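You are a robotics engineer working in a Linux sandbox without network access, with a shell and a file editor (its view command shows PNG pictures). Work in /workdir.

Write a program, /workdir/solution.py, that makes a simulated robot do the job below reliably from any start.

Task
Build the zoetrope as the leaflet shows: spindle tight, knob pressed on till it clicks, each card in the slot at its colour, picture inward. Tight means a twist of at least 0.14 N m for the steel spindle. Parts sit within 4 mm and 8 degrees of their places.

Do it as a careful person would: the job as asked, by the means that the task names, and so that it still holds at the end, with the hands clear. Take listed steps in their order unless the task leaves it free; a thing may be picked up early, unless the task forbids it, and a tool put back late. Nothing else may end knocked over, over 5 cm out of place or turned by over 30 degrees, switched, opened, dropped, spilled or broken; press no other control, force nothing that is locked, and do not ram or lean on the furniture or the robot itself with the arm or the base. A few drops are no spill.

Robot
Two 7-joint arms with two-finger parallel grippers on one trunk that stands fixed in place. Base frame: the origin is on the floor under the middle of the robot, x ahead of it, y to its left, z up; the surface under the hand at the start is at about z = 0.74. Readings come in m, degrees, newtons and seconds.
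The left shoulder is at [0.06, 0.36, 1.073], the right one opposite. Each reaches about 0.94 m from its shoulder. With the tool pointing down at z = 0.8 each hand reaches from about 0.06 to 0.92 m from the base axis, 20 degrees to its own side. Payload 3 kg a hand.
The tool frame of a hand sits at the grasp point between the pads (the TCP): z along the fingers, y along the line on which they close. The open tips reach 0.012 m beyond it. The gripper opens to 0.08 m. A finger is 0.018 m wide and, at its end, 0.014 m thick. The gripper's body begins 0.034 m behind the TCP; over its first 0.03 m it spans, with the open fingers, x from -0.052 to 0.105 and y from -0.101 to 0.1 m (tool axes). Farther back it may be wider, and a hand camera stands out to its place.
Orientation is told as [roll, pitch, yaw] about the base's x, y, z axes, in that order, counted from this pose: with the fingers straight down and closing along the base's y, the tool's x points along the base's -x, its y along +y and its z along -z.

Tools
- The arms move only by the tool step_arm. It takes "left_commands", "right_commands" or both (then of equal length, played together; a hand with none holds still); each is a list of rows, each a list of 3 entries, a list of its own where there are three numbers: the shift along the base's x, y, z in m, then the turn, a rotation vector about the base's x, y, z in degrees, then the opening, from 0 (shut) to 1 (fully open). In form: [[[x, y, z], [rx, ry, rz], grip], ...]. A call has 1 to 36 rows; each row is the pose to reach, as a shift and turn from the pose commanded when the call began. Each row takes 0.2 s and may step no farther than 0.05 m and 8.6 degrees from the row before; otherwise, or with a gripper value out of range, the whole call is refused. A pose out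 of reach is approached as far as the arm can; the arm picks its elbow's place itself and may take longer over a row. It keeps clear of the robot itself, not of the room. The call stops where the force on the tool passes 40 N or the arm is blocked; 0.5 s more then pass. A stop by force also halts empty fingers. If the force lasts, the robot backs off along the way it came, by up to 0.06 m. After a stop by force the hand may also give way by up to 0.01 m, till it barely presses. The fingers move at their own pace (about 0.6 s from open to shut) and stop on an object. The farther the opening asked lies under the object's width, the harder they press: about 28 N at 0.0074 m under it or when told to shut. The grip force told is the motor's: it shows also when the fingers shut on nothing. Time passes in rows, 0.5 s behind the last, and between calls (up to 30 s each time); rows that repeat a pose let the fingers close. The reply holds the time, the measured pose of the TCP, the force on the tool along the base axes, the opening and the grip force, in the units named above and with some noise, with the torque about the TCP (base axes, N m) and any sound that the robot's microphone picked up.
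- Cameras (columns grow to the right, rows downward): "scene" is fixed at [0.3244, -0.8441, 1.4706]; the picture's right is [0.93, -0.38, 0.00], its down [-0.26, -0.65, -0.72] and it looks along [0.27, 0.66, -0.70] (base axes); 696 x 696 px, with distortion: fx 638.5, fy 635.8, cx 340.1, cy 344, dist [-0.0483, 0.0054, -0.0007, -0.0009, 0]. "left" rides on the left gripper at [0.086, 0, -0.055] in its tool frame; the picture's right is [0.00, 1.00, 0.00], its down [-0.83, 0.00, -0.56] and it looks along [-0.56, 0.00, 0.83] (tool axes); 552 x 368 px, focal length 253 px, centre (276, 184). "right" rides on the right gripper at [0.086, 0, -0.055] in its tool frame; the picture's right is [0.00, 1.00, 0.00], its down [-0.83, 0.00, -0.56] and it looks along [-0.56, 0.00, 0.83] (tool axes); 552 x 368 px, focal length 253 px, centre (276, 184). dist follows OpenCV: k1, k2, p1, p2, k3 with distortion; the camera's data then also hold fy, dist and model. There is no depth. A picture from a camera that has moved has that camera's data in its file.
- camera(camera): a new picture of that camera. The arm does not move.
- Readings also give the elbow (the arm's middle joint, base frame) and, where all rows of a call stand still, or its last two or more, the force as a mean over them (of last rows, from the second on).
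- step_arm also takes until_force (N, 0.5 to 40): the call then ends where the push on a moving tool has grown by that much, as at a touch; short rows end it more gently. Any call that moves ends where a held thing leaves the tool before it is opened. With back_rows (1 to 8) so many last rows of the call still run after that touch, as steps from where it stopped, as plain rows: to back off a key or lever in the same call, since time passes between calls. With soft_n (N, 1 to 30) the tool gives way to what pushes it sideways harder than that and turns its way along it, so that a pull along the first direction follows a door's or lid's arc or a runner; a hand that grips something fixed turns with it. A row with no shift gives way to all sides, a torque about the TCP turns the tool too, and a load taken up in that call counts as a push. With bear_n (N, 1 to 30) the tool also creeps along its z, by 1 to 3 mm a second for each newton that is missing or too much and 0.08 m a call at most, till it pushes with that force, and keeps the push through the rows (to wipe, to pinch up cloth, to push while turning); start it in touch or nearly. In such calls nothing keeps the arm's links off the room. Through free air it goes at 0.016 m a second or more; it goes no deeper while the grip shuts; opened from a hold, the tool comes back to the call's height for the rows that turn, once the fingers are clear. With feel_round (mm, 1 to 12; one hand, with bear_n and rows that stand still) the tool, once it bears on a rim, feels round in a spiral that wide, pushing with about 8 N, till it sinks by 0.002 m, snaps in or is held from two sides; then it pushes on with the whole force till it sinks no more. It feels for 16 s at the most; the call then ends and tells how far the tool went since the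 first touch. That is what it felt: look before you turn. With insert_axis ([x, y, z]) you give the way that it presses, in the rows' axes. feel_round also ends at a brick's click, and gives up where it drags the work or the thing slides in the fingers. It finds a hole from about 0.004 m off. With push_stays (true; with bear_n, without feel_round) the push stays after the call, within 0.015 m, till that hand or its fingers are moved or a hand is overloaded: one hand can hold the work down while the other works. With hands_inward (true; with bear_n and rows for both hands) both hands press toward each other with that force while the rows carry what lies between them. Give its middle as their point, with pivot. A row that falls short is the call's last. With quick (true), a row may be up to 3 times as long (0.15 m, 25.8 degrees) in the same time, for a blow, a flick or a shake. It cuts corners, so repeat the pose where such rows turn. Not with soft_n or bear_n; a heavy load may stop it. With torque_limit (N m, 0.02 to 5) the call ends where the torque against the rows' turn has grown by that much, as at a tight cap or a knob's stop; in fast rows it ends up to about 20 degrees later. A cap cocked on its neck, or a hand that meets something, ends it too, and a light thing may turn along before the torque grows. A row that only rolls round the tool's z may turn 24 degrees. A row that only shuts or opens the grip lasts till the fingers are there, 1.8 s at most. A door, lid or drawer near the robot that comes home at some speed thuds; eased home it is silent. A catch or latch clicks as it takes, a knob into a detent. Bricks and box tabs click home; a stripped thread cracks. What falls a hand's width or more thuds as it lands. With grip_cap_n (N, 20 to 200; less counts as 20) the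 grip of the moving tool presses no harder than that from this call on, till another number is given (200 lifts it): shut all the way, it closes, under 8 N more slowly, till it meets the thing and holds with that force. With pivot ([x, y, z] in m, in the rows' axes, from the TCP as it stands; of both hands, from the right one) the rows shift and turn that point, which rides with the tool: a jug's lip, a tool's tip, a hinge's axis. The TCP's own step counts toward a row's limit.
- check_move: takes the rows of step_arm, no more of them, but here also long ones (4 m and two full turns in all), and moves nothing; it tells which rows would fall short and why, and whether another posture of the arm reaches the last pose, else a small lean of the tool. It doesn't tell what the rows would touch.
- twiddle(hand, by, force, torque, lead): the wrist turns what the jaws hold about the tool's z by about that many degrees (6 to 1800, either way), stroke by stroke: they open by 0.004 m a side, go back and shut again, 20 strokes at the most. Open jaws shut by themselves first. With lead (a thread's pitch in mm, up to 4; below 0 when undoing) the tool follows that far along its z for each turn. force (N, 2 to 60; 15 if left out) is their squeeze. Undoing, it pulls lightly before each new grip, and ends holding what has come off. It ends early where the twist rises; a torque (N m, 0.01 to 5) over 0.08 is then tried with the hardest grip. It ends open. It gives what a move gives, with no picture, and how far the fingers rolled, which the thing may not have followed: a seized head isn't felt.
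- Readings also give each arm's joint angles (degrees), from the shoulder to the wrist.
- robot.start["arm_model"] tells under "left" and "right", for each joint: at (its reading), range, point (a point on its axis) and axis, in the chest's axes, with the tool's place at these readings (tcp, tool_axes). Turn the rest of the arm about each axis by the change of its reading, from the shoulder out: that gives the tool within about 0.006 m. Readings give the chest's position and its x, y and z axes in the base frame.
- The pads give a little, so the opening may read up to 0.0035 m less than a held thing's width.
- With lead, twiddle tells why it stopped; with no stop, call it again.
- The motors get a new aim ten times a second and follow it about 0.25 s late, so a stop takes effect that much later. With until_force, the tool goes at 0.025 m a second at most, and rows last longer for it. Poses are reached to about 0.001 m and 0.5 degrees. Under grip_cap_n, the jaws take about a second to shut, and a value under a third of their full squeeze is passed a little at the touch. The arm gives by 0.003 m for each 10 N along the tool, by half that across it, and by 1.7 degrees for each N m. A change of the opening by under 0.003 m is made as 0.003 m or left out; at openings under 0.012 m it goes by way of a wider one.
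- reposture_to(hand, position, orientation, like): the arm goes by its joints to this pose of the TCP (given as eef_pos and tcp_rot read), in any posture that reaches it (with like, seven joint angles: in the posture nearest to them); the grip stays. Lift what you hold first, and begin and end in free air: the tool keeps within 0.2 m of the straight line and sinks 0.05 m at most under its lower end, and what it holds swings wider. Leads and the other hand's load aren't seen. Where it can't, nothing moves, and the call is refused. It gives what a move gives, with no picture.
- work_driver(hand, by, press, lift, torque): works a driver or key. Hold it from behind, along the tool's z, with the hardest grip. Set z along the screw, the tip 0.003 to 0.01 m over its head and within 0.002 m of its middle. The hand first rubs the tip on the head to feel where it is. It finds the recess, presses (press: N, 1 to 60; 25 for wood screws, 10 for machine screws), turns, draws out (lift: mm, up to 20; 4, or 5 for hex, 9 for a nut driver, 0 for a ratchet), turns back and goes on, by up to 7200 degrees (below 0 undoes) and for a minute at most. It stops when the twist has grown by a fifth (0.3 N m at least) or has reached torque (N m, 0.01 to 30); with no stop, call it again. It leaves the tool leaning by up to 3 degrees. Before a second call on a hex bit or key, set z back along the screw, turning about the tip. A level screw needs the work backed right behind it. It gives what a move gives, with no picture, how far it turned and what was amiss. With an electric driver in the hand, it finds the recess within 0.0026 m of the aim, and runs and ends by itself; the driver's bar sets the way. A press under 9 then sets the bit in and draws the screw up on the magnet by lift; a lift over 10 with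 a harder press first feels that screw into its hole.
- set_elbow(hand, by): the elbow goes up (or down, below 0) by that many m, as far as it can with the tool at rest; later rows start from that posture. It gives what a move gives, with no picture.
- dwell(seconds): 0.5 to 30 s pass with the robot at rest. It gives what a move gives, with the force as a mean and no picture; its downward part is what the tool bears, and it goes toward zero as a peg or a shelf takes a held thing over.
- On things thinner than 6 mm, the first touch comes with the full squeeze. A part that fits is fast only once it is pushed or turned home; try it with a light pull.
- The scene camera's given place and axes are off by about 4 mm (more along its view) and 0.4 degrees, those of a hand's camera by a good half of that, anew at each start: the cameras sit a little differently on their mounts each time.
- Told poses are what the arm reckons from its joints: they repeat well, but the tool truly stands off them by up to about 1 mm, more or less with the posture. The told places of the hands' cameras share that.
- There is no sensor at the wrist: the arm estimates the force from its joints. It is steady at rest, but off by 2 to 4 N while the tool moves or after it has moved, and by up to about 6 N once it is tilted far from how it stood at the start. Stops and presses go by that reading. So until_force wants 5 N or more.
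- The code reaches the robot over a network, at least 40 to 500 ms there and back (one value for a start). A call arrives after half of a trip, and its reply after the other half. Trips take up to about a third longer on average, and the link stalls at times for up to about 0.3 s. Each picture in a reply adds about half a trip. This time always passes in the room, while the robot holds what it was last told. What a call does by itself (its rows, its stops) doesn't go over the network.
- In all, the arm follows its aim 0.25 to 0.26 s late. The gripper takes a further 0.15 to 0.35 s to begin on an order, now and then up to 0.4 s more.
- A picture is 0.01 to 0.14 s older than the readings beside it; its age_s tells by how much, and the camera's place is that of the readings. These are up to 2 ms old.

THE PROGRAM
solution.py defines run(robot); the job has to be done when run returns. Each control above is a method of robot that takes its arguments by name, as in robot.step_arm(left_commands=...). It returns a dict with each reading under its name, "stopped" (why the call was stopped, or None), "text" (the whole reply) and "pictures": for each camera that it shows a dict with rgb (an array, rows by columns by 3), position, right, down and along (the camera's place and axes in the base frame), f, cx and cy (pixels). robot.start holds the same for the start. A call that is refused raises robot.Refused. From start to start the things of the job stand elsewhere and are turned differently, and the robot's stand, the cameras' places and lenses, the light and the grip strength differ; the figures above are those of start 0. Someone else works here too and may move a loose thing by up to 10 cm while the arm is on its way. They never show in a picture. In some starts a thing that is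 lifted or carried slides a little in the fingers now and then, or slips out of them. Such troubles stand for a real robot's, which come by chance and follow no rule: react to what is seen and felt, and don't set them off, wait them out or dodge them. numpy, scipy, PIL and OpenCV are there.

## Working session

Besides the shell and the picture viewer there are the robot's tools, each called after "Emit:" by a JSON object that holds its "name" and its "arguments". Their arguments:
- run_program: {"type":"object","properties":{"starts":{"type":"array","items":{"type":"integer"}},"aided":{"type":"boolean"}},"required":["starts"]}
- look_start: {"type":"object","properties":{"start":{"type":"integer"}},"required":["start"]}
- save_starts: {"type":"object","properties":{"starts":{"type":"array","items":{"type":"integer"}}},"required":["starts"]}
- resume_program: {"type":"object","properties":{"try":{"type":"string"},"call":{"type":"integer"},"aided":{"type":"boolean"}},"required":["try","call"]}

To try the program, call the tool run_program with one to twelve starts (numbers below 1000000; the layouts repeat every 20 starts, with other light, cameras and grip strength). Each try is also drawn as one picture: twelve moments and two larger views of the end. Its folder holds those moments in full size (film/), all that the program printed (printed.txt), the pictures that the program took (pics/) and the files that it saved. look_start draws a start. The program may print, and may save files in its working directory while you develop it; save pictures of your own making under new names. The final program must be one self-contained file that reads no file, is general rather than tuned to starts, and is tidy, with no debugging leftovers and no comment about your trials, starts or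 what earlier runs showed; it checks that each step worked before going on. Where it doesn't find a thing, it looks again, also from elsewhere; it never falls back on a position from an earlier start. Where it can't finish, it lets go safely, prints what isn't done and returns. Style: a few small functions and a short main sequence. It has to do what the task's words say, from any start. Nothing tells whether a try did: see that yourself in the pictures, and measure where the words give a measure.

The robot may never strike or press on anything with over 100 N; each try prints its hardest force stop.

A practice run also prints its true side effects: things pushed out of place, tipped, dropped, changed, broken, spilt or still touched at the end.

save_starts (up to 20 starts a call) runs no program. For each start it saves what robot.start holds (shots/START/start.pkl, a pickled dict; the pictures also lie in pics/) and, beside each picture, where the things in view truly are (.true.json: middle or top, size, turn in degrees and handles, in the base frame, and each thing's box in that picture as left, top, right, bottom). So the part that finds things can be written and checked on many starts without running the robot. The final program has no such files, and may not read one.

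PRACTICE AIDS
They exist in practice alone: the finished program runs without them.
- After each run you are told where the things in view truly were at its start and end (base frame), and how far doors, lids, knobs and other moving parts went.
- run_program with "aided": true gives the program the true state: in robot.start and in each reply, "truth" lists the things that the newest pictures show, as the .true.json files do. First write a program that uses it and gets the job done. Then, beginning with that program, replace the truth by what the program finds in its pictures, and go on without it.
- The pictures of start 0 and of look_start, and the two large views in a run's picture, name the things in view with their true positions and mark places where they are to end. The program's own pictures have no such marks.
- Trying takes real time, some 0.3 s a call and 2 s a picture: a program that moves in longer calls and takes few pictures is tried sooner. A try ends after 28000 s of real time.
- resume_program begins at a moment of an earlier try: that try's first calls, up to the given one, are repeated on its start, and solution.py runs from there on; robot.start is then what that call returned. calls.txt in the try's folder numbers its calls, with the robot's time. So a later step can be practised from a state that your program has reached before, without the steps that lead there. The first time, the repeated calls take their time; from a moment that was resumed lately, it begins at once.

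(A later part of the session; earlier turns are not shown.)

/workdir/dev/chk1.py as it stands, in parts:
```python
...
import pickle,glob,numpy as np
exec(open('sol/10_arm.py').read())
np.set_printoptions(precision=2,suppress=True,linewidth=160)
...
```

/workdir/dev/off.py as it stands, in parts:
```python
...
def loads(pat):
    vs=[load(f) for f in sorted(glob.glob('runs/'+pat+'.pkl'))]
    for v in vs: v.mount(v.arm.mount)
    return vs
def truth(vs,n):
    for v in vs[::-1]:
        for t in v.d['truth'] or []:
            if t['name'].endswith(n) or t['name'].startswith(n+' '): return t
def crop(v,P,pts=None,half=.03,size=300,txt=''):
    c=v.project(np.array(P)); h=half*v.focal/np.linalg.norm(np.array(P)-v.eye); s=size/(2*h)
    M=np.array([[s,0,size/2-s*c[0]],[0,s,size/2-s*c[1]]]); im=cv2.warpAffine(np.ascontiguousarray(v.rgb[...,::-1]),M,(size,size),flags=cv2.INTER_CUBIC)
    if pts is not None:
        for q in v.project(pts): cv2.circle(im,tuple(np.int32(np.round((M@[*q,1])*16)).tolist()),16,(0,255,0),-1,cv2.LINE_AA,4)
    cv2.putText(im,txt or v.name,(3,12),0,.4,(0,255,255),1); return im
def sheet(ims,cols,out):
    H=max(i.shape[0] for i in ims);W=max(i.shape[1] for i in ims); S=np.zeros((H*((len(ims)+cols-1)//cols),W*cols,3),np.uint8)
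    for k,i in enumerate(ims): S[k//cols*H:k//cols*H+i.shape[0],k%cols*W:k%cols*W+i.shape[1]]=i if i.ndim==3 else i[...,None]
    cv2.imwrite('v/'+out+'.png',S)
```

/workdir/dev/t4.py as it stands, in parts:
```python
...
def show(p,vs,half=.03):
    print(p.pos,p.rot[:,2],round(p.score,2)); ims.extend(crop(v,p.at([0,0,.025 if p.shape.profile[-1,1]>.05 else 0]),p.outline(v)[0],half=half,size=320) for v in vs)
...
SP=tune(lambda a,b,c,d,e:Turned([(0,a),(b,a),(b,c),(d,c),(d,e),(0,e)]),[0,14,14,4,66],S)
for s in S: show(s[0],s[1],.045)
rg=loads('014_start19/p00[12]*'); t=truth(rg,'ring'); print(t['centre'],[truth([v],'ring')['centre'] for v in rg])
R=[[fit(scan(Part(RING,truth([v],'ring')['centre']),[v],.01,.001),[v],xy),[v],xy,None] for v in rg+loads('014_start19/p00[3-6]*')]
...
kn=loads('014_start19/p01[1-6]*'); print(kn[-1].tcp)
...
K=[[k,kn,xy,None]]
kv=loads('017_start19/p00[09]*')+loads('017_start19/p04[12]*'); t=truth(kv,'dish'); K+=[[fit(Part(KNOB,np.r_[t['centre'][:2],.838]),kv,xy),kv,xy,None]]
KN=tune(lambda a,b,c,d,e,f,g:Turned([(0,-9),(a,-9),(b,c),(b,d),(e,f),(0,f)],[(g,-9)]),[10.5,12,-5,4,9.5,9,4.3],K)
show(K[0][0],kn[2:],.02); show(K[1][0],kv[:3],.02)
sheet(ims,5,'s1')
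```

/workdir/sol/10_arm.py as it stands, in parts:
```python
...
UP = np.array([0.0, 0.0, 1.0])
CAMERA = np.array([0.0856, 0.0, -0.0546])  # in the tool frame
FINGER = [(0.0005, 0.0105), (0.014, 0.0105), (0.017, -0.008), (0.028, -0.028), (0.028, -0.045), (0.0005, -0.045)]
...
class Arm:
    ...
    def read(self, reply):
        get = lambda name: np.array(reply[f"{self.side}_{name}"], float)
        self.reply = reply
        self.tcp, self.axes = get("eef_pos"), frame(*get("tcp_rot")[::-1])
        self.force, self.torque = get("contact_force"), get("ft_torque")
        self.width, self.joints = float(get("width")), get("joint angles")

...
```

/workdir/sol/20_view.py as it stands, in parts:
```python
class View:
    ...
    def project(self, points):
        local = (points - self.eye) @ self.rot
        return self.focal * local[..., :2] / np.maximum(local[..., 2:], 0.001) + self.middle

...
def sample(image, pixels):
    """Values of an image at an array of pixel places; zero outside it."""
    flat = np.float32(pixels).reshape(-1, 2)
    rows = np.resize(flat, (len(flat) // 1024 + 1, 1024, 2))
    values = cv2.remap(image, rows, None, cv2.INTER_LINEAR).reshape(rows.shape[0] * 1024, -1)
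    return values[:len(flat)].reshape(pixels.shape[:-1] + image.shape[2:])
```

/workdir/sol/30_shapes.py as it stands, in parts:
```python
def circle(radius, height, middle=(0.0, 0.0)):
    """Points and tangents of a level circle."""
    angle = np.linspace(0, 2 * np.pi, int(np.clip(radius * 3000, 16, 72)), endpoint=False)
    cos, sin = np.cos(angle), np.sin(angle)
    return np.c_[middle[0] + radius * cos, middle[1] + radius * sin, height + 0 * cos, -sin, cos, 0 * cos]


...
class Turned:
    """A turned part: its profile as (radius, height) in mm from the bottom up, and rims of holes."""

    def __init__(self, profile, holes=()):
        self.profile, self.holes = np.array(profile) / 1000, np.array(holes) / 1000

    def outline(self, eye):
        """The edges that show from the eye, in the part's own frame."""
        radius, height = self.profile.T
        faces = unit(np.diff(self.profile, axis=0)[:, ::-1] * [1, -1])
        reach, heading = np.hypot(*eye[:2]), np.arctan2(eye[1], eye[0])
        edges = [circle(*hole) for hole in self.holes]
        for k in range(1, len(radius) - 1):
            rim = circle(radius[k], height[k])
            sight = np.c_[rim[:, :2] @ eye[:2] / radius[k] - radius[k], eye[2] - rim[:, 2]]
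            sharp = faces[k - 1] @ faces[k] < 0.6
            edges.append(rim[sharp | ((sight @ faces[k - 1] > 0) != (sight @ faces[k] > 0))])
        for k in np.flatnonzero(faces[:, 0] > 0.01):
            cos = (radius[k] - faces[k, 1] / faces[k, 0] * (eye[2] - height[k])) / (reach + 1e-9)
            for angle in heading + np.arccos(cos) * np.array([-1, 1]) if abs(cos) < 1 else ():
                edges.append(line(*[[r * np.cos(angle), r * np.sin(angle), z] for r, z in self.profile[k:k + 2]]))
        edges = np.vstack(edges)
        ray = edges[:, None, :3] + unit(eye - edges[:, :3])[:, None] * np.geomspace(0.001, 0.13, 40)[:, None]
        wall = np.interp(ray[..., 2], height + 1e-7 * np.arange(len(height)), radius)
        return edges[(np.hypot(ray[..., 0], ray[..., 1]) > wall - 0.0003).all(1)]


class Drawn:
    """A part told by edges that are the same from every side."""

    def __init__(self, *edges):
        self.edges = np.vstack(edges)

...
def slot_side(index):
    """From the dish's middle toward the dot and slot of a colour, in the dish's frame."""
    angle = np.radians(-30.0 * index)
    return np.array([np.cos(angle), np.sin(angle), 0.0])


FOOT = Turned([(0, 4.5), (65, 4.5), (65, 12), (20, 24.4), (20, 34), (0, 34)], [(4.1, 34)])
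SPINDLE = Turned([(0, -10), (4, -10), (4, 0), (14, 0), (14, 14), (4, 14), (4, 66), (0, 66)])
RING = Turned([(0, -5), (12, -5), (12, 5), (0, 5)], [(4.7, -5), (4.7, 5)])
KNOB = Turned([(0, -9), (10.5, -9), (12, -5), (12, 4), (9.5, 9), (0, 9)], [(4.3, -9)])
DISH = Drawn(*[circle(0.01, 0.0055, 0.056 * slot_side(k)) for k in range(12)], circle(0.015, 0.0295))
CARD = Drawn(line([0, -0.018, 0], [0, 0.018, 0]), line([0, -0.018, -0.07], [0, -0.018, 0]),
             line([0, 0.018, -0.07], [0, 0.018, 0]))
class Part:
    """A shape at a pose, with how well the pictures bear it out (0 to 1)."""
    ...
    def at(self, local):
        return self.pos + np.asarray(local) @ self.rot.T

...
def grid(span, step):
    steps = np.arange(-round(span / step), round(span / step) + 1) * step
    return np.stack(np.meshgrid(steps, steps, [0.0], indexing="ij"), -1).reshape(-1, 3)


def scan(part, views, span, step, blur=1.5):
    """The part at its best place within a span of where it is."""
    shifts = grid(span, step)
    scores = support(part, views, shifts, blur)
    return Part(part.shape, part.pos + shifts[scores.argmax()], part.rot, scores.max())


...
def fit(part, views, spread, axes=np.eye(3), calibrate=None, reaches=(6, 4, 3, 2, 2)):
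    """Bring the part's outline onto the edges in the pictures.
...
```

View /workdir/v/s1.png

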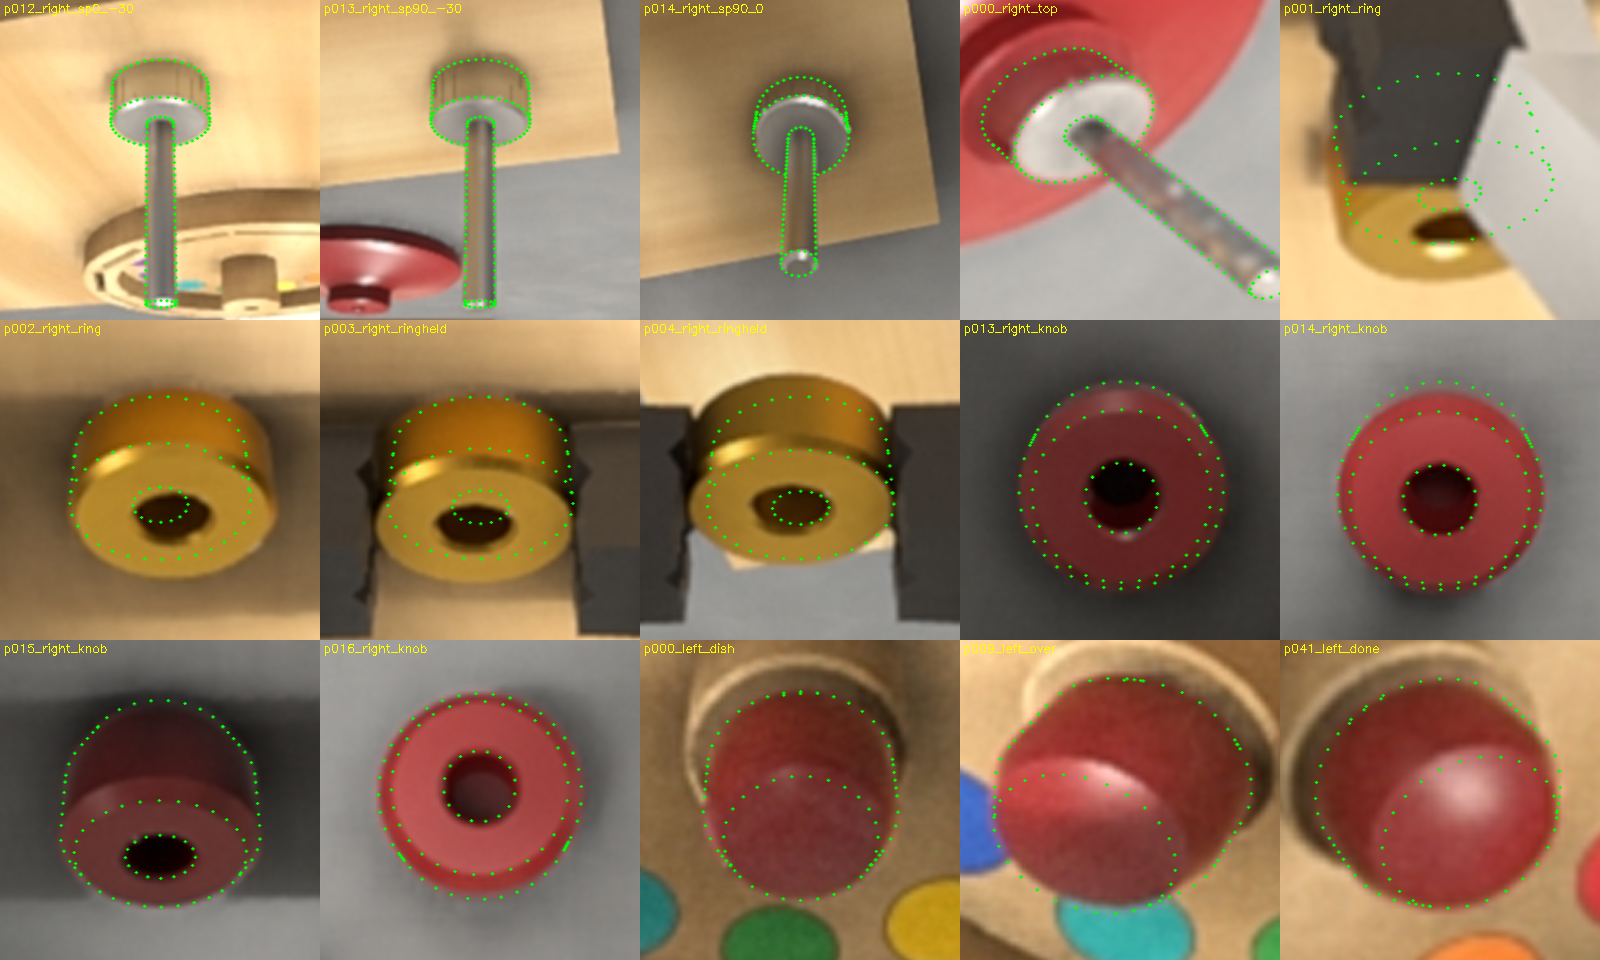

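```bash
cd /workdir; python - <<'E'
s=open('dev/t4.py').read()
s=s.replace("rg=loads('014_start19/p00[12]*')","rg=loads('014_start19/p002*')").replace("[10.5,12,-5,4,9.5,9,4.3]","[11.2,12,-8,3,9.5,8.5,4.3]")
s=s.replace("for s in S: show(s[0],s[1],.045)","").replace("show(K[0][0],kn[2:],.02); show(K[1][0],kv[:3],.02)","show(K[0][0],kn[3:],.02); show(K[1][0],kv[:3],.02)")
open('dev/t4.py','w').write(s)
E
python dev/t4.py
```

```text
[0.505, -0.22, 0.786]
[ 0.6 14.3 13.4  4.  65.7] 0.637
[ 0.9  14.3  13.1   3.85 65.4 ] 0.677
[ 0.8  14.3  13.1   3.85 65.3 ] 0.684
[0.582, -0.318, 0.763] [[0.582, -0.318, 0.763]]
[12.   5.   3.7  4. ] 0.618
[12.   5.   3.2  3.5] 0.629
[12.    5.    2.87  3.17] 0.628
[ 0.5814 -0.3179  0.763 ] [0. 0. 1.] 0.54
[ 0.5817 -0.3185  0.763 ] [0. 0. 1.] 0.37
[ 0.5831 -0.318   0.872 ] [0. 0. 1.] 0.41
[0.5876 0.0069 0.869 ] [0. 0. 1.] 0.48
[ 0.6302 -0.3937  0.7669]
[10.6 11.7 -7.7  2.7  9.2  8.2  4.3] 0.58
[10.1  11.7  -7.55  2.55  9.2   8.2   4.15] 0.6
[10.1  11.8  -7.45  2.55  9.3   8.1   4.15] 0.617
[ 0.6626 -0.4156  0.749 ] [ 0.  0. -1.] 0.79
[0.5852 0.0067 0.838 ] [0. 0. 1.] 0.66
```

View /workdir/v/s1.png

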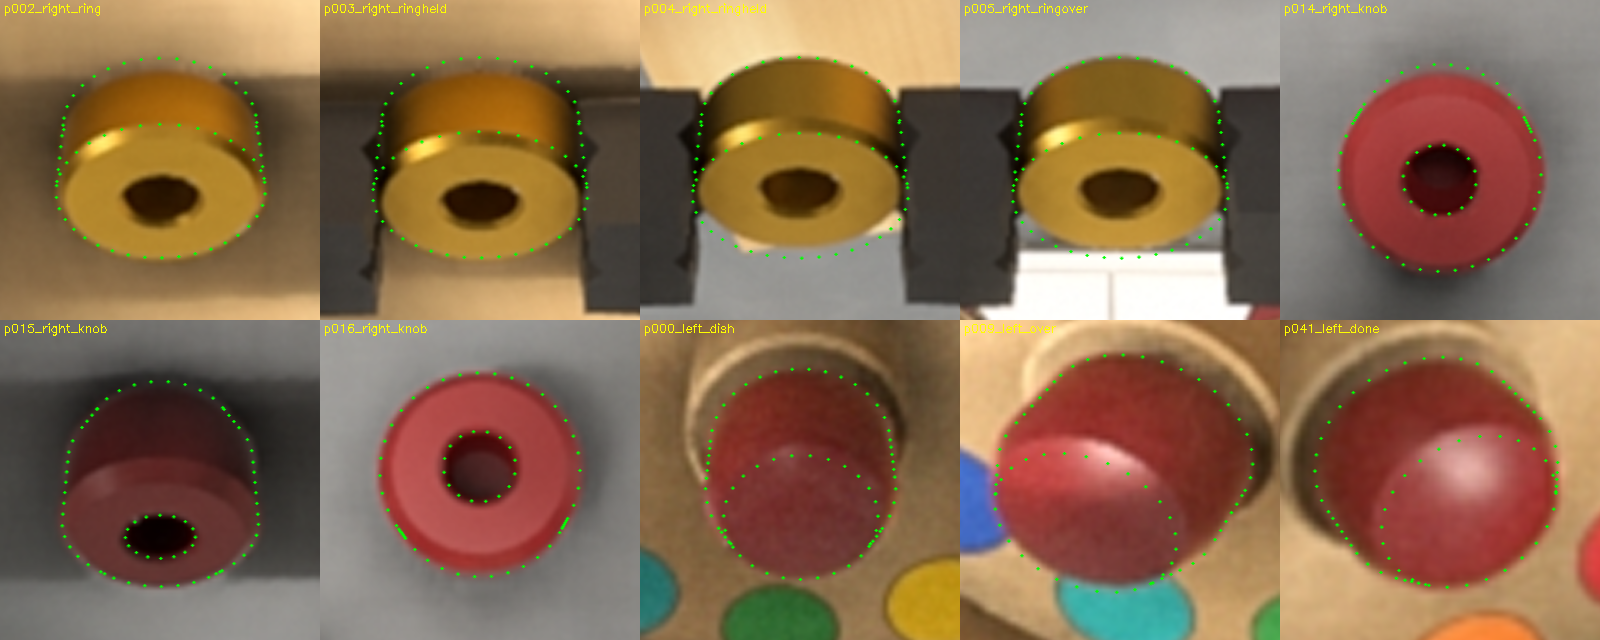

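```bash
cd /workdir; python - <<'E'
s=open('sol/30_shapes.py').read()
s=s.replace("SPINDLE = Turned([(0, -10), (4, -10), (4, 0), (14, 0), (14, 14), (4, 14), (4, 66), (0, 66)])","SPINDLE = Turned([(0, -9.5), (3.9, -9.5), (3.9, 0.7), (14.1, 0.7), (14.1, 13.3), (3.9, 13.3), (3.9, 65.4), (0, 65.4)])")
s=s.replace("RING = Turned([(0, -5), (12, -5), (12, 5), (0, 5)], [(4.7, -5), (4.7, 5)])","RING = Turned([(0, -5), (11, -5), (12, -4), (12, 4), (11, 5), (0, 5)], [(4.5, -5), (4.5, 5), (11, -5), (11, 5)])")
s=s.replace("KNOB = Turned([(0, -9), (10.5, -9), (12, -5), (12, 4), (9.5, 9), (0, 9)], [(4.3, -9)])","KNOB = Turned([(0, -9), (10.2, -9), (11.9, -7.2), (11.9, 2.6), (9.4, 8.4), (0, 8.4)], [(4.2, -9), (10.2, -9)])")
s=s.replace("and rims of holes","and further rims").replace("holes","rims").replace("circle(*hole) for hole in","circle(*rim) for rim in")
open('sol/30_shapes.py','w').write(s)
E
cat > dev/t5.py <<'E'
exec(open('/workdir/dev/off.py').read())
ims=[]
X,Y=np.meshgrid(np.arange(.38,.86,.002),np.arange(-.66,.16,.002),indexing='ij'); P=np.dstack([X,Y,0*X+.76])
def comb(vs,f):
    m=np.array([np.where(sample(v.clear,v.project(P))>.99,sample(np.float32(f(v)),v.project(P)),np.nan) for v in vs])
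    return np.nan_to_num(np.nanpercentile(m,30,axis=0))
def back(v): 
    q=np.uint8(np.clip(v.lab*[2,1.5,1.5]+[0,100,100],0,255)); return (np.float32(cv2.medianBlur(q,41))-[0,100,100])/[2,1.5,1.5]
G=lambda a,s=2:cv2.GaussianBlur(np.float32(a),(0,0),s)
import warnings; warnings.simplefilter('ignore')
for s in(1,3,4,5,18):
    vs=loads(f'018_start{s}/p00[2-5]*')
    for v in vs: v.bg=back(v)
    red=comb(vs,lambda v:G(v.lab[...,1]/(v.lab[...,0]+20)))
    br=comb(vs,lambda v:G((v.lab[...,2]-.5*abs(v.lab[...,1]))/(v.lab[...,0]+20)))
    an=comb(vs,lambda v:G(np.linalg.norm(v.lab-v.bg,axis=2)/(v.bg[...,0]+20),3))
    for m,k in((red,300),(br,330),(an,800)): ims.append(np.uint8(np.clip(m*k,0,255))[::-1,::-1])
sheet(ims,3,'s1')
E
time python dev/t5.py
```

```text
real	0m42.831s
user	0m42.869s
sys	0m0.126s
```

View /workdir/v/s1.png

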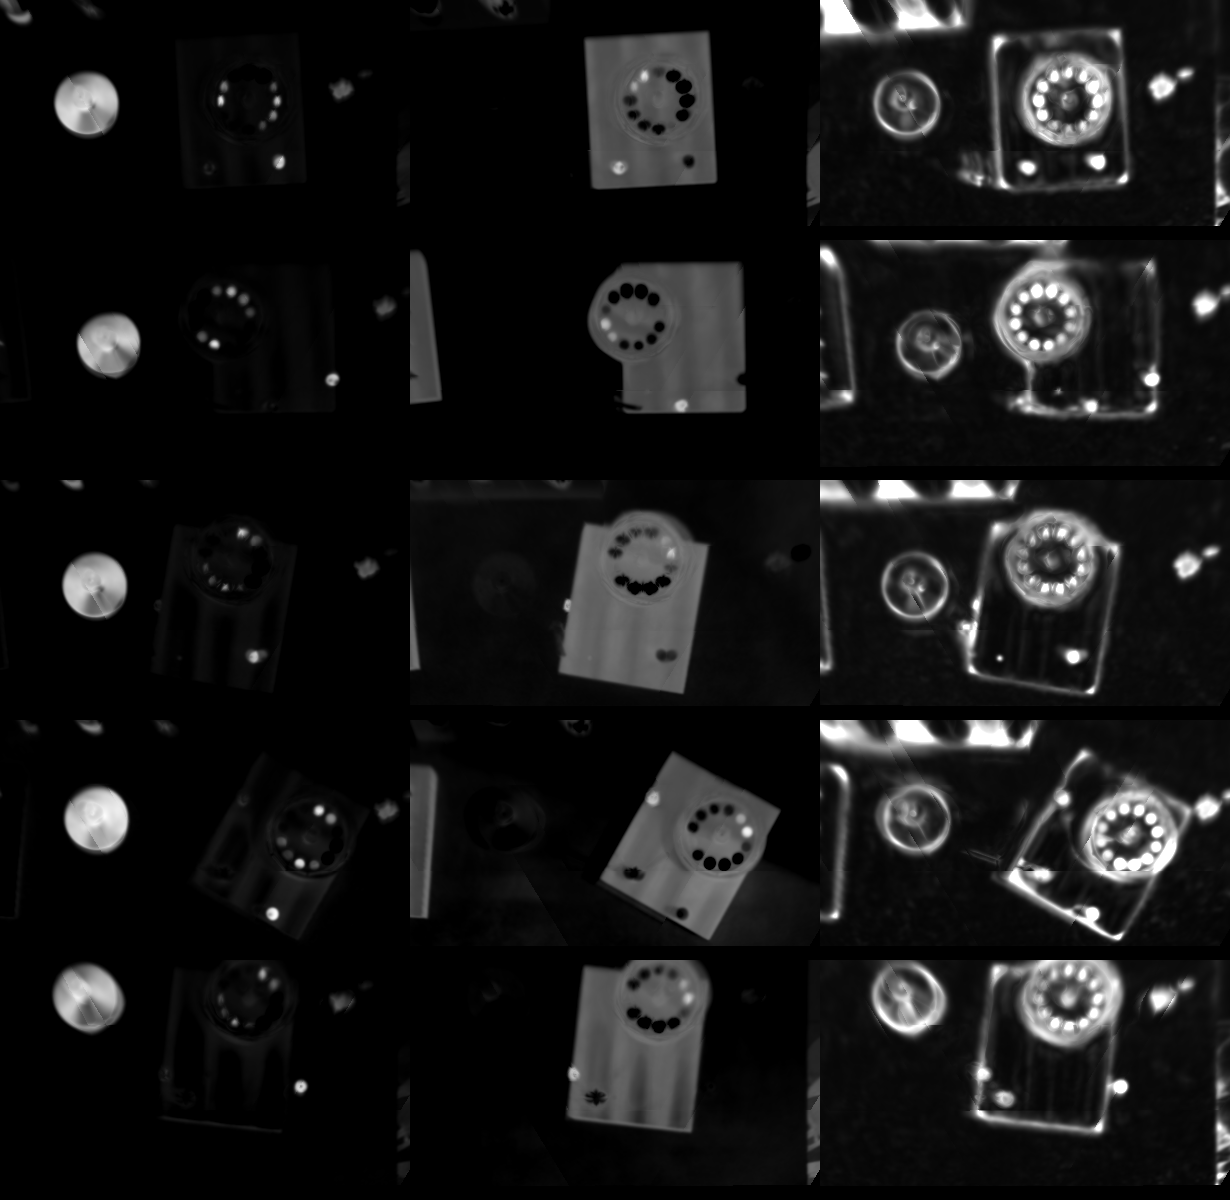

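```bash
cd /workdir; cat > dev/t6.py <<'E'
exec(open('/workdir/dev/off.py').read())
vs=loads('018_start4/p00[2-7]*')
for v in vs: print(v.name,v.d['read']['t'],v.tcp,round(v.d['age_s'],2),[(truth([v],n) or {}).get('centre') for n in('dish','spindle','ring','foot')],(v.told-v.tcp-v.tool@CAMERA)*1000)
ims=[]
for s in(1,3,4,5,18):
    vs=loads(f'018_start{s}/p00[2-6]*'); t=truth(vs,'spindle')
    ims+=[crop(v,t['centre'],half=.07,size=220) for v in vs]
sheet(ims,5,'s1')
E
python dev/t6.py
```

```text
p002_right_survey 7.6 [ 0.4995 -0.08    0.9807] 0.02 [[0.693, -0.303, 0.773], [0.541, -0.136, 0.758], [0.609, -0.154, 0.752], [0.651, -0.027, 0.757]] [-0.006   0.1103 -0.1502]
p003_right_survey 9.8 [ 0.6507 -0.1     0.9804] 0.03 [[0.693, -0.303, 0.773], [0.541, -0.136, 0.758], [0.609, -0.154, 0.752], [0.651, -0.027, 0.757]] [-0.4954  0.1461 -0.2492]
p004_right_survey 12.7 [ 0.6501 -0.4001  0.9807] 0.02 [[0.693, -0.303, 0.773], [0.541, -0.136, 0.758], [0.609, -0.154, 0.752], [0.651, -0.027, 0.757]] [-0.3998  0.0412 -0.2997]
p005_right_survey 14.9 [ 0.4996 -0.4003  0.9795] 0.02 [[0.693, -0.303, 0.773], [0.541, -0.136, 0.758], [0.609, -0.154, 0.752], [0.651, -0.027, 0.757]] [0.195  0.0962 0.3496]
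p006_right_survey 17.8 [ 0.5496 -0.0995  0.9805] 0.03 [[0.693, -0.303, 0.773], [0.541, -0.136, 0.758], [0.609, -0.154, 0.752], [0.651, -0.027, 0.757]] [ 0.0041 -0.3985 -0.1493]
p007_right_foot 20.2 [ 0.6504 -0.0266  0.8502] 0.03 [[0.693, -0.303, 0.773], [0.541, -0.136, 0.758], [0.609, -0.154, 0.752], [0.651, -0.027, 0.757]] [-0.0956 -0.3032 -0.1492]
```

View /workdir/v/s1.png

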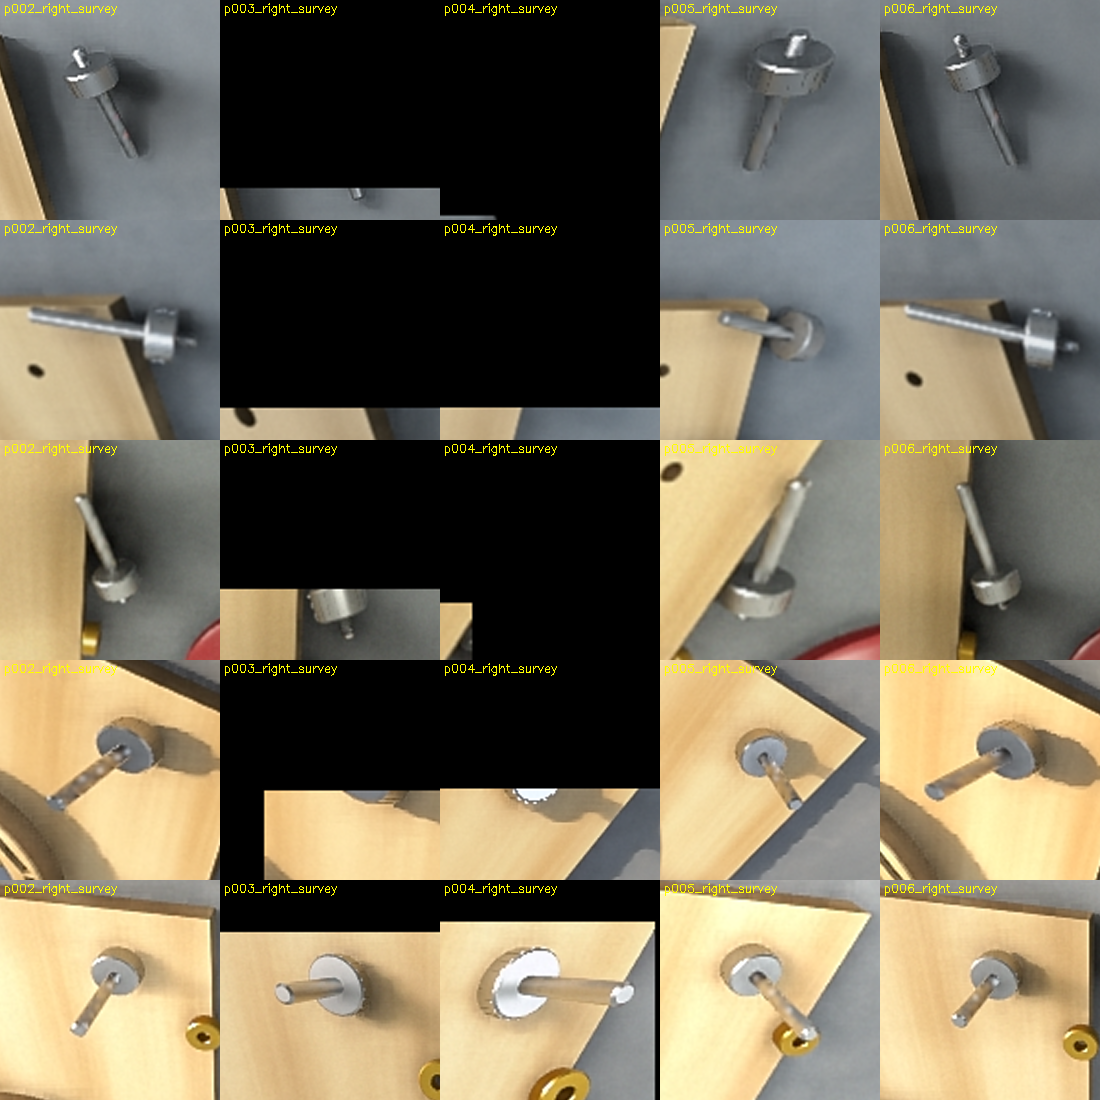

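```bash
cd /workdir; python - <<'E'
s=open('sol/30_shapes.py').read()
s=s.replace("SPINDLE = Turned([(0, -9.5), (3.9, -9.5), (3.9, 0.7), (14.1, 0.7), (14.1, 13.3), (3.9, 13.3), (3.9, 65.4), (0, 65.4)])","SPINDLE = Turned([(0, -16.5), (3.9, -16.5), (3.9, -6.3), (14.1, -6.3), (14.1, 6.3), (3.9, 6.3), (3.9, 58.4), (0, 58.4)])")
open('sol/30_shapes.py','w').write(s)
s=open('sol/10_arm.py').read()
s=s.replace("CAMERA = ","TABLE, BOARD = 0.74, 0.758  # heights of the table and of the boards on it\nCAMERA = ",1)
open('sol/10_arm.py','w').write(s)
E
cat > sol/40_find.py <<'E'


def turned(yaw, tilt=0.0):
    """A part's axes: its own axis tilted from the vertical toward the heading yaw."""
    return Rotation.from_euler("ZY", [yaw, tilt], degrees=True).as_matrix()


def blurred(image, sigma):
    return cv2.GaussianBlur(np.float32(image), (0, 0), sigma)


def redness(lab):
    return lab[..., 1] / (lab[..., 0] + 20)


def yellowness(lab):
    return (lab[..., 2] - 0.5 * abs(lab[..., 1])) / (lab[..., 0] + 20)


def glitter(view):
    """High where edges of all directions meet on something colourless."""
    grain = view.grain(1.0)
    mixed = blurred(np.linalg.norm(grain, axis=2), 5) - np.linalg.norm(blurred(grain, 5), axis=2)
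    return mixed * blurred(np.hypot(view.lab[..., 1], view.lab[..., 2]) < 16, 4)


def from_above(views, measure, points):
    """A measure of the pictures at points in space: the low middle over the views that see each."""
    values = []
    for view in views:
        pixels = view.project(points)
        values.append(np.where(sample(view.clear, pixels) > 0.99, sample(measure(view), pixels), np.inf))
    values = np.sort(values, axis=0)
    middle = np.maximum(np.isfinite(values).sum(0) - 1, 0) // 2
    return np.nan_to_num(np.take_along_axis(values, middle[None], 0)[0], posinf=0.0)


def peaks(values, points, apart, count):
    """The points with the highest values, no two closer than apart."""
    found, values = [], values.copy()
    while len(found) < count and values.max() > 0:
        found.append(points[values.argmax()])
        values[np.linalg.norm(points - found[-1], axis=1) < apart] = 0
    return found


def rests(shape):
    """The ways a small part can come to rest: height of its origin and its axes."""
    if shape is SPINDLE:
        lying = [(TABLE + 0.015, 101), (TABLE + 0.015, 78), (BOARD + 0.015, 101)]
        return [(BOARD + 0.007, turned(0))] + [(z, turned(yaw, tilt)) for z, tilt in lying for yaw in range(0, 360, 12)]
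    flat = [(0.005, turned(0))] if shape is RING else [(0.009, turned(0)), (0.009, turned(0, 180))]
    on_edge = [(0.012, turned(yaw, 90)) for yaw in range(0, 180, 15)]
    return [(level + z, rot) for level in (TABLE, BOARD) for z, rot in flat + on_edge]


def standing(part):
    return abs(part.rot[2, 2]) > 0.9


def refit(part, views):
    """Fit a part that rests somewhere, keeping what its rest settles."""
    if part.shape in (SPINDLE, RING, KNOB) and not standing(part):
        return fit(part, views, [0.004, 0.004, 0.0007, 8, 8, 8])
    return fit(part, views, [0.004, 0.004, 0, 0, 0, 4 * (part.shape in (DISH, CARD))])


def best(parts):
    return max(parts, key=lambda part: part.score)


def facing(views, point, count=3):
    """The nearest views that show a point."""
    seeing = [view for view in views if sample(view.clear, view.project(point + grid(0.01, 0.01))).mean() > 0.7]
    return sorted(seeing, key=lambda view: np.linalg.norm(view.eye - point))[:count]


def identify(shape, spot, views):
    """The small part near a spot, in the rest that the pictures bear out best."""
    views = facing(views, spot) or views
    trials = [scan(Part(shape, [*spot[:2], z], rot), views, 0.012, 0.002, 2.0) for z, rot in rests(shape)]
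    trials = sorted(trials, key=lambda part: -part.score)[:4]
    return best([refit(part, views) for part in trials])


def spot_small(shape, views, points, others):
    """The best find of a small part among the points, off the other parts."""
    measures = {SPINDLE: glitter, RING: lambda view: blurred(yellowness(view.lab), 2),
                KNOB: lambda view: blurred(redness(view.lab), 2)}
    values = from_above(views, measures[shape], points)
    for other in others:
        values[np.linalg.norm((points - other.pos)[:, :2], axis=1) < other.shape.radius + 0.003] = 0
    found = []
    for spot in peaks(values, points, 0.016, 12):
        found.append(identify(shape, spot, views))
        print('   ',spot,round(values[(points==spot).all(1)][0],2),found[-1].pos,found[-1].rot[:,2],round(found[-1].score,2))
    return best(found)


def spot_foot(views, points):
    red = from_above(views, lambda view: blurred(redness(view.lab), 12), points)
    part = Part(FOOT, [*points[red.argmax()][:2], TABLE])
    views = facing(views, part.pos)
    return refit(scan(scan(part, views, 0.045, 0.003, 2.5), views, 0.003, 0.001), views)


def spot_dish(views, points, level):
    """The dish on a level: the place and turn at which its ring of dots shows their colours."""
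    ring = np.array([0.056 * slot_side(k / 6) for k in range(72)])
    places = np.c_[points[:, :2], np.full(len(points), level + 0.0055)][:, None] + ring
    tones, weights = 0.0, 1e-6
    for view in views:
        pixels = view.project(places)
        clear = sample(view.clear, pixels)[..., None]
        tones, weights = tones + clear * sample(view.lab, pixels), weights + clear
    tones = (tones / weights)[:, (np.arange(72)[:, None] + 6 * np.arange(12)) % 72]
    tones -= tones.mean(2, keepdims=True)
    match = np.einsum("pykc,kc->py", tones, TONES - TONES.mean(0)) / (np.sqrt((tones ** 2).sum((2, 3))) + 50)
    place, turn = np.unravel_index(match.argmax(), match.shape)
    part = Part(DISH, [*points[place][:2], level], turned(-5.0 * turn))
    views = facing(views, part.pos)
    return refit(scan(part, views, 0.006, 0.001), views)
E
cat > dev/t7.py <<'E'
exec(open('/workdir/dev/off.py').read())
o=[]
for s in(1,3,4,5,18):
    vs=loads(f'018_start{s}/p00[2-5]*'); t=truth(vs,'dish'); p=Part(DISH,np.r_[t['centre'][:2],.758],turned(t['yaw']+90)); vs=facing(vs,p.pos,2); p=refit(p,vs)
    for v in vs: o.append(sample(v.lab,v.project(p.at([.056*slot_side(k)+[0,0,.0055] for k in range(12)]))))
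print(np.median(o,0).round().astype(int).tolist()); print(np.std(o,0).round().astype(int).tolist())
E
python dev/t7.py
```

```text
[[48, 59, 34], [64, 33, 57], [82, -5, 73], [51, -42, 30], [55, -29, -10], [40, 18, -53], [43, 39, -43], [74, 36, -5], [38, 15, 23], [61, -1, -3], [89, 0, 0], [23, 0, -2]]
[[9, 9, 7], [10, 3, 6], [11, 3, 7], [8, 5, 4], [8, 4, 3], [4, 3, 5], [6, 6, 5], [9, 6, 4], [8, 5, 7], [10, 1, 3], [11, 1, 4], [5, 1, 2]]
```

```bash
cd /workdir; python - <<'E'
s=open('sol/10_arm.py').read()
s=s.replace("CAMERA = ",'''COLOURS = {  # in the leaflet's order, which is the dots' order clockwise; as L, a, b
    "red": (48, 59, 34), "orange": (64, 33, 57), "yellow": (82, -5, 73), "green": (51, -42, 30),
    "teal": (55, -29, -10), "blue": (40, 18, -53), "purple": (43, 39, -43), "pink": (74, 36, -5),
    "brown": (38, 15, 23), "grey": (61, -1, -3), "white": (89, 0, 0), "black": (23, 0, -2)}
TONES = np.array(list(COLOURS.values()), float)
CAMERA = ''',1)
open('sol/10_arm.py','w').write(s)
s=open('sol/30_shapes.py').read()
s=s.replace("np.array(rims) / 1000\n","np.array(rims) / 1000\n        self.radius = self.profile[:, 0].max()\n")
s=s.replace('''    def __init__(self, *edges):
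        self.edges = np.vstack(edges)''','''    def __init__(self, radius, *edges):
        self.radius, self.edges = radius, np.vstack(edges)''')
s=s.replace("DISH = Drawn(*","DISH = Drawn(0.088, *").replace("CARD = Drawn(","CARD = Drawn(0.018, ")
open('sol/30_shapes.py','w').write(s)
E
cat > dev/t8.py <<'E'
exec(open('/workdir/dev/off.py').read())
pts=np.array([.63,-.25,.76])+grid(.45,.002); pts=pts[abs(pts[:,0]-.63)<.24]
co=np.array([.65,-.2,.76])+grid(.42,.006); co=co[abs(co[:,0]-.65)<.22]
for s in map(int,sys.argv[1:]):
    vs=loads(f'018_start{s}/p00[2-5]*'); t0=time.time()
    F=spot_foot(vs,co); print('start',s,'foot',F.pos,truth(vs,'foot')['centre'],round(F.score,2),round(time.time()-t0,1)); t0=time.time()
    D=spot_dish(vs,co,BOARD); t=truth(vs,'dish'); print('dish',D.pos,np.degrees(np.arctan2(D.rot[1,0],D.rot[0,0]))-90,t['centre'],t['yaw'],round(D.score,2),round(time.time()-t0,1))
    for n,S in(('spindle',SPINDLE),('ring',RING),('knob',KNOB)):
        t0=time.time(); p=spot_small(S,vs,pts,[F,D]); t=truth(vs,n) or {}; print(n,p.pos,p.rot[:,2],round(p.score,2),t.get('centre'),t.get('yaw'),t.get('tilt'),round(time.time()-t0,1))
E
sed -i 's/peaks(values, points, 0.016, 12)/peaks(values, points, 0.016, 5)/' sol/40_find.py; python dev/t8.py 1 3
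```

```text
start 1 foot [ 0.657  -0.0115  0.74  ] [0.659, -0.01, 0.757] 0.68 0.2
dish [ 0.6552 -0.3365  0.758 ] -0.40523288463563745 [0.657, -0.335, 0.773] 0.0 0.77 0.5
    [ 0.496 -0.158  0.76 ] 0.46 [ 0.5031 -0.1552  0.7554] [ 0.9386  0.2348 -0.2527] 0.28
    [ 0.846 -0.038  0.76 ] 0.43 [ 0.8364 -0.0259  0.765 ] [0. 0. 1.] 0.19
    [ 0.816 -0.124  0.76 ] 0.4 [ 0.8056 -0.1127  0.7705] [ 0.0103  0.9971 -0.0748] 0.19
    [ 0.458 -0.64   0.76 ] 0.38 [ 0.4564 -0.6433  0.773 ] [ 0.9396  0.3017 -0.1615] 0.24
    [ 0.832 -0.046  0.76 ] 0.35 [ 0.8248 -0.037   0.7723] [ 0.4659  0.8569 -0.2207] 0.21
spindle [ 0.5031 -0.1552  0.7554] [ 0.9386  0.2348 -0.2527] 0.28 [0.526, -0.148, 0.751] -24.0 101 2.7
    [ 0.518 -0.256  0.76 ] 0.6 [ 0.5223 -0.2599  0.763 ] [0. 0. 1.] 0.68
    [ 0.534 -0.26   0.76 ] 0.51 [ 0.5223 -0.2599  0.763 ] [0. 0. 1.] 0.68
    [ 0.71  -0.436  0.76 ] 0.31 [ 0.7035 -0.4468  0.7712] [-0.0564  0.9811 -0.185 ] 0.36
    [ 0.694 -0.436  0.76 ] 0.31 [ 0.7035 -0.4468  0.7712] [-0.0564  0.9811 -0.185 ] 0.36
    [ 0.762 -0.354  0.76 ] 0.31 [ 0.7482 -0.3655  0.7521] [ 0.9171 -0.275   0.2885] 0.26
ring [ 0.5223 -0.2599  0.763 ] [0. 0. 1.] 0.68 [0.525, -0.258, 0.763] -75.0 0 1.0
    [ 0.54  -0.402  0.76 ] 0.73 [ 0.5333 -0.3981  0.767 ] [0. 0. 1.] 0.65
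    [ 0.596 -0.046  0.76 ] 0.54 [ 0.6081 -0.0465  0.7672] [0.8235 0.5311 0.1995] 0.34
    [ 0.524 -0.4    0.76 ] 0.54 [ 0.5333 -0.3981  0.767 ] [0. 0. 1.] 0.65
    [ 0.626 -0.072  0.76 ] 0.48 [ 0.6385 -0.0676  0.7695] [0.1558 0.9819 0.1082] 0.33
    [0.822 0.112 0.76 ] 0.44 [0.8359 0.123  0.771 ] [-0.9325  0.3161  0.1746] 0.34
knob [ 0.5333 -0.3981  0.767 ] [0. 0. 1.] 0.65 None None None 0.7
start 3 foot [ 0.6561 -0.058   0.74  ] [0.658, -0.058, 0.757] 0.56 0.2
dish [ 0.701  -0.2881  0.758 ] 72.18329769134488 [0.702, -0.289, 0.773] 72.0 0.66 0.5
    [ 0.534 -0.25   0.76 ] 0.42 [ 0.5375 -0.2429  0.7532] [-0.3301 -0.9009  0.2818] 0.35
    [ 0.52 -0.26  0.76] 0.37 [ 0.5332 -0.2529  0.7556] [-0.2593 -0.9542  0.1493] 0.26
    [0.868 0.062 0.76 ] 0.27 [0.8882 0.0593 0.7548] [-0.4322 -0.8994  0.0659] 0.24
    [ 0.862 -0.328  0.76 ] 0.27 [ 0.8817 -0.3342  0.7526] [-0.5866  0.7925  0.167 ] 0.18
    [ 0.73  -0.636  0.76 ] 0.25 [ 0.7333 -0.6262  0.7543] [-0.2936  0.8701  0.3959] 0.16
spindle [ 0.5375 -0.2429  0.7532] [-0.3301 -0.9009  0.2818] 0.35 [0.53, -0.264, 0.761] 99.0 73 2.7
    [ 0.528 -0.378  0.76 ] 0.6 [ 0.5253 -0.3852  0.763 ] [0. 0. 1.] 0.54
    [ 0.53  -0.394  0.76 ] 0.51 [ 0.5258 -0.3845  0.763 ] [0. 0. 1.] 0.61
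    [ 0.78  -0.418  0.76 ] 0.29 [ 0.7989 -0.4117  0.7707] [0.8189 0.0465 0.5721] 0.16
    [ 0.53  -0.452  0.76 ] 0.29 [ 0.5213 -0.4533  0.7699] [-0.9339 -0.0037 -0.3575] 0.37
    [ 0.796 -0.416  0.76 ] 0.28 [ 0.809  -0.4268  0.7515] [-0.5545  0.6603  0.5064] 0.1
ring [ 0.5258 -0.3845  0.763 ] [0. 0. 1.] 0.61 [0.527, -0.386, 0.763] -100.0 0 0.8
    [ 0.586 -0.51   0.76 ] 0.64 [ 0.5785 -0.5033  0.767 ] [0. 0. 1.] 0.62
    [ 0.588 -0.07   0.76 ] 0.55 [ 0.6025 -0.0644  0.7512] [0.9858 0.1245 0.113 ] 0.32
    [ 0.572 -0.502  0.76 ] 0.53 [ 0.5785 -0.5033  0.767 ] [0. 0. 1.] 0.62
    [ 0.594 -0.086  0.76 ] 0.42 [ 0.6039 -0.0719  0.7509] [0.9639 0.2357 0.1242] 0.31
    [0.596 0.184 0.76 ] 0.35 [0.5998 0.1785 0.752 ] [-0.8126  0.5825 -0.0209] 0.36
knob [ 0.5785 -0.5033  0.767 ] [0. 0. 1.] 0.62 [0.579, -0.507, 0.767] -59.0 0 0.8
```

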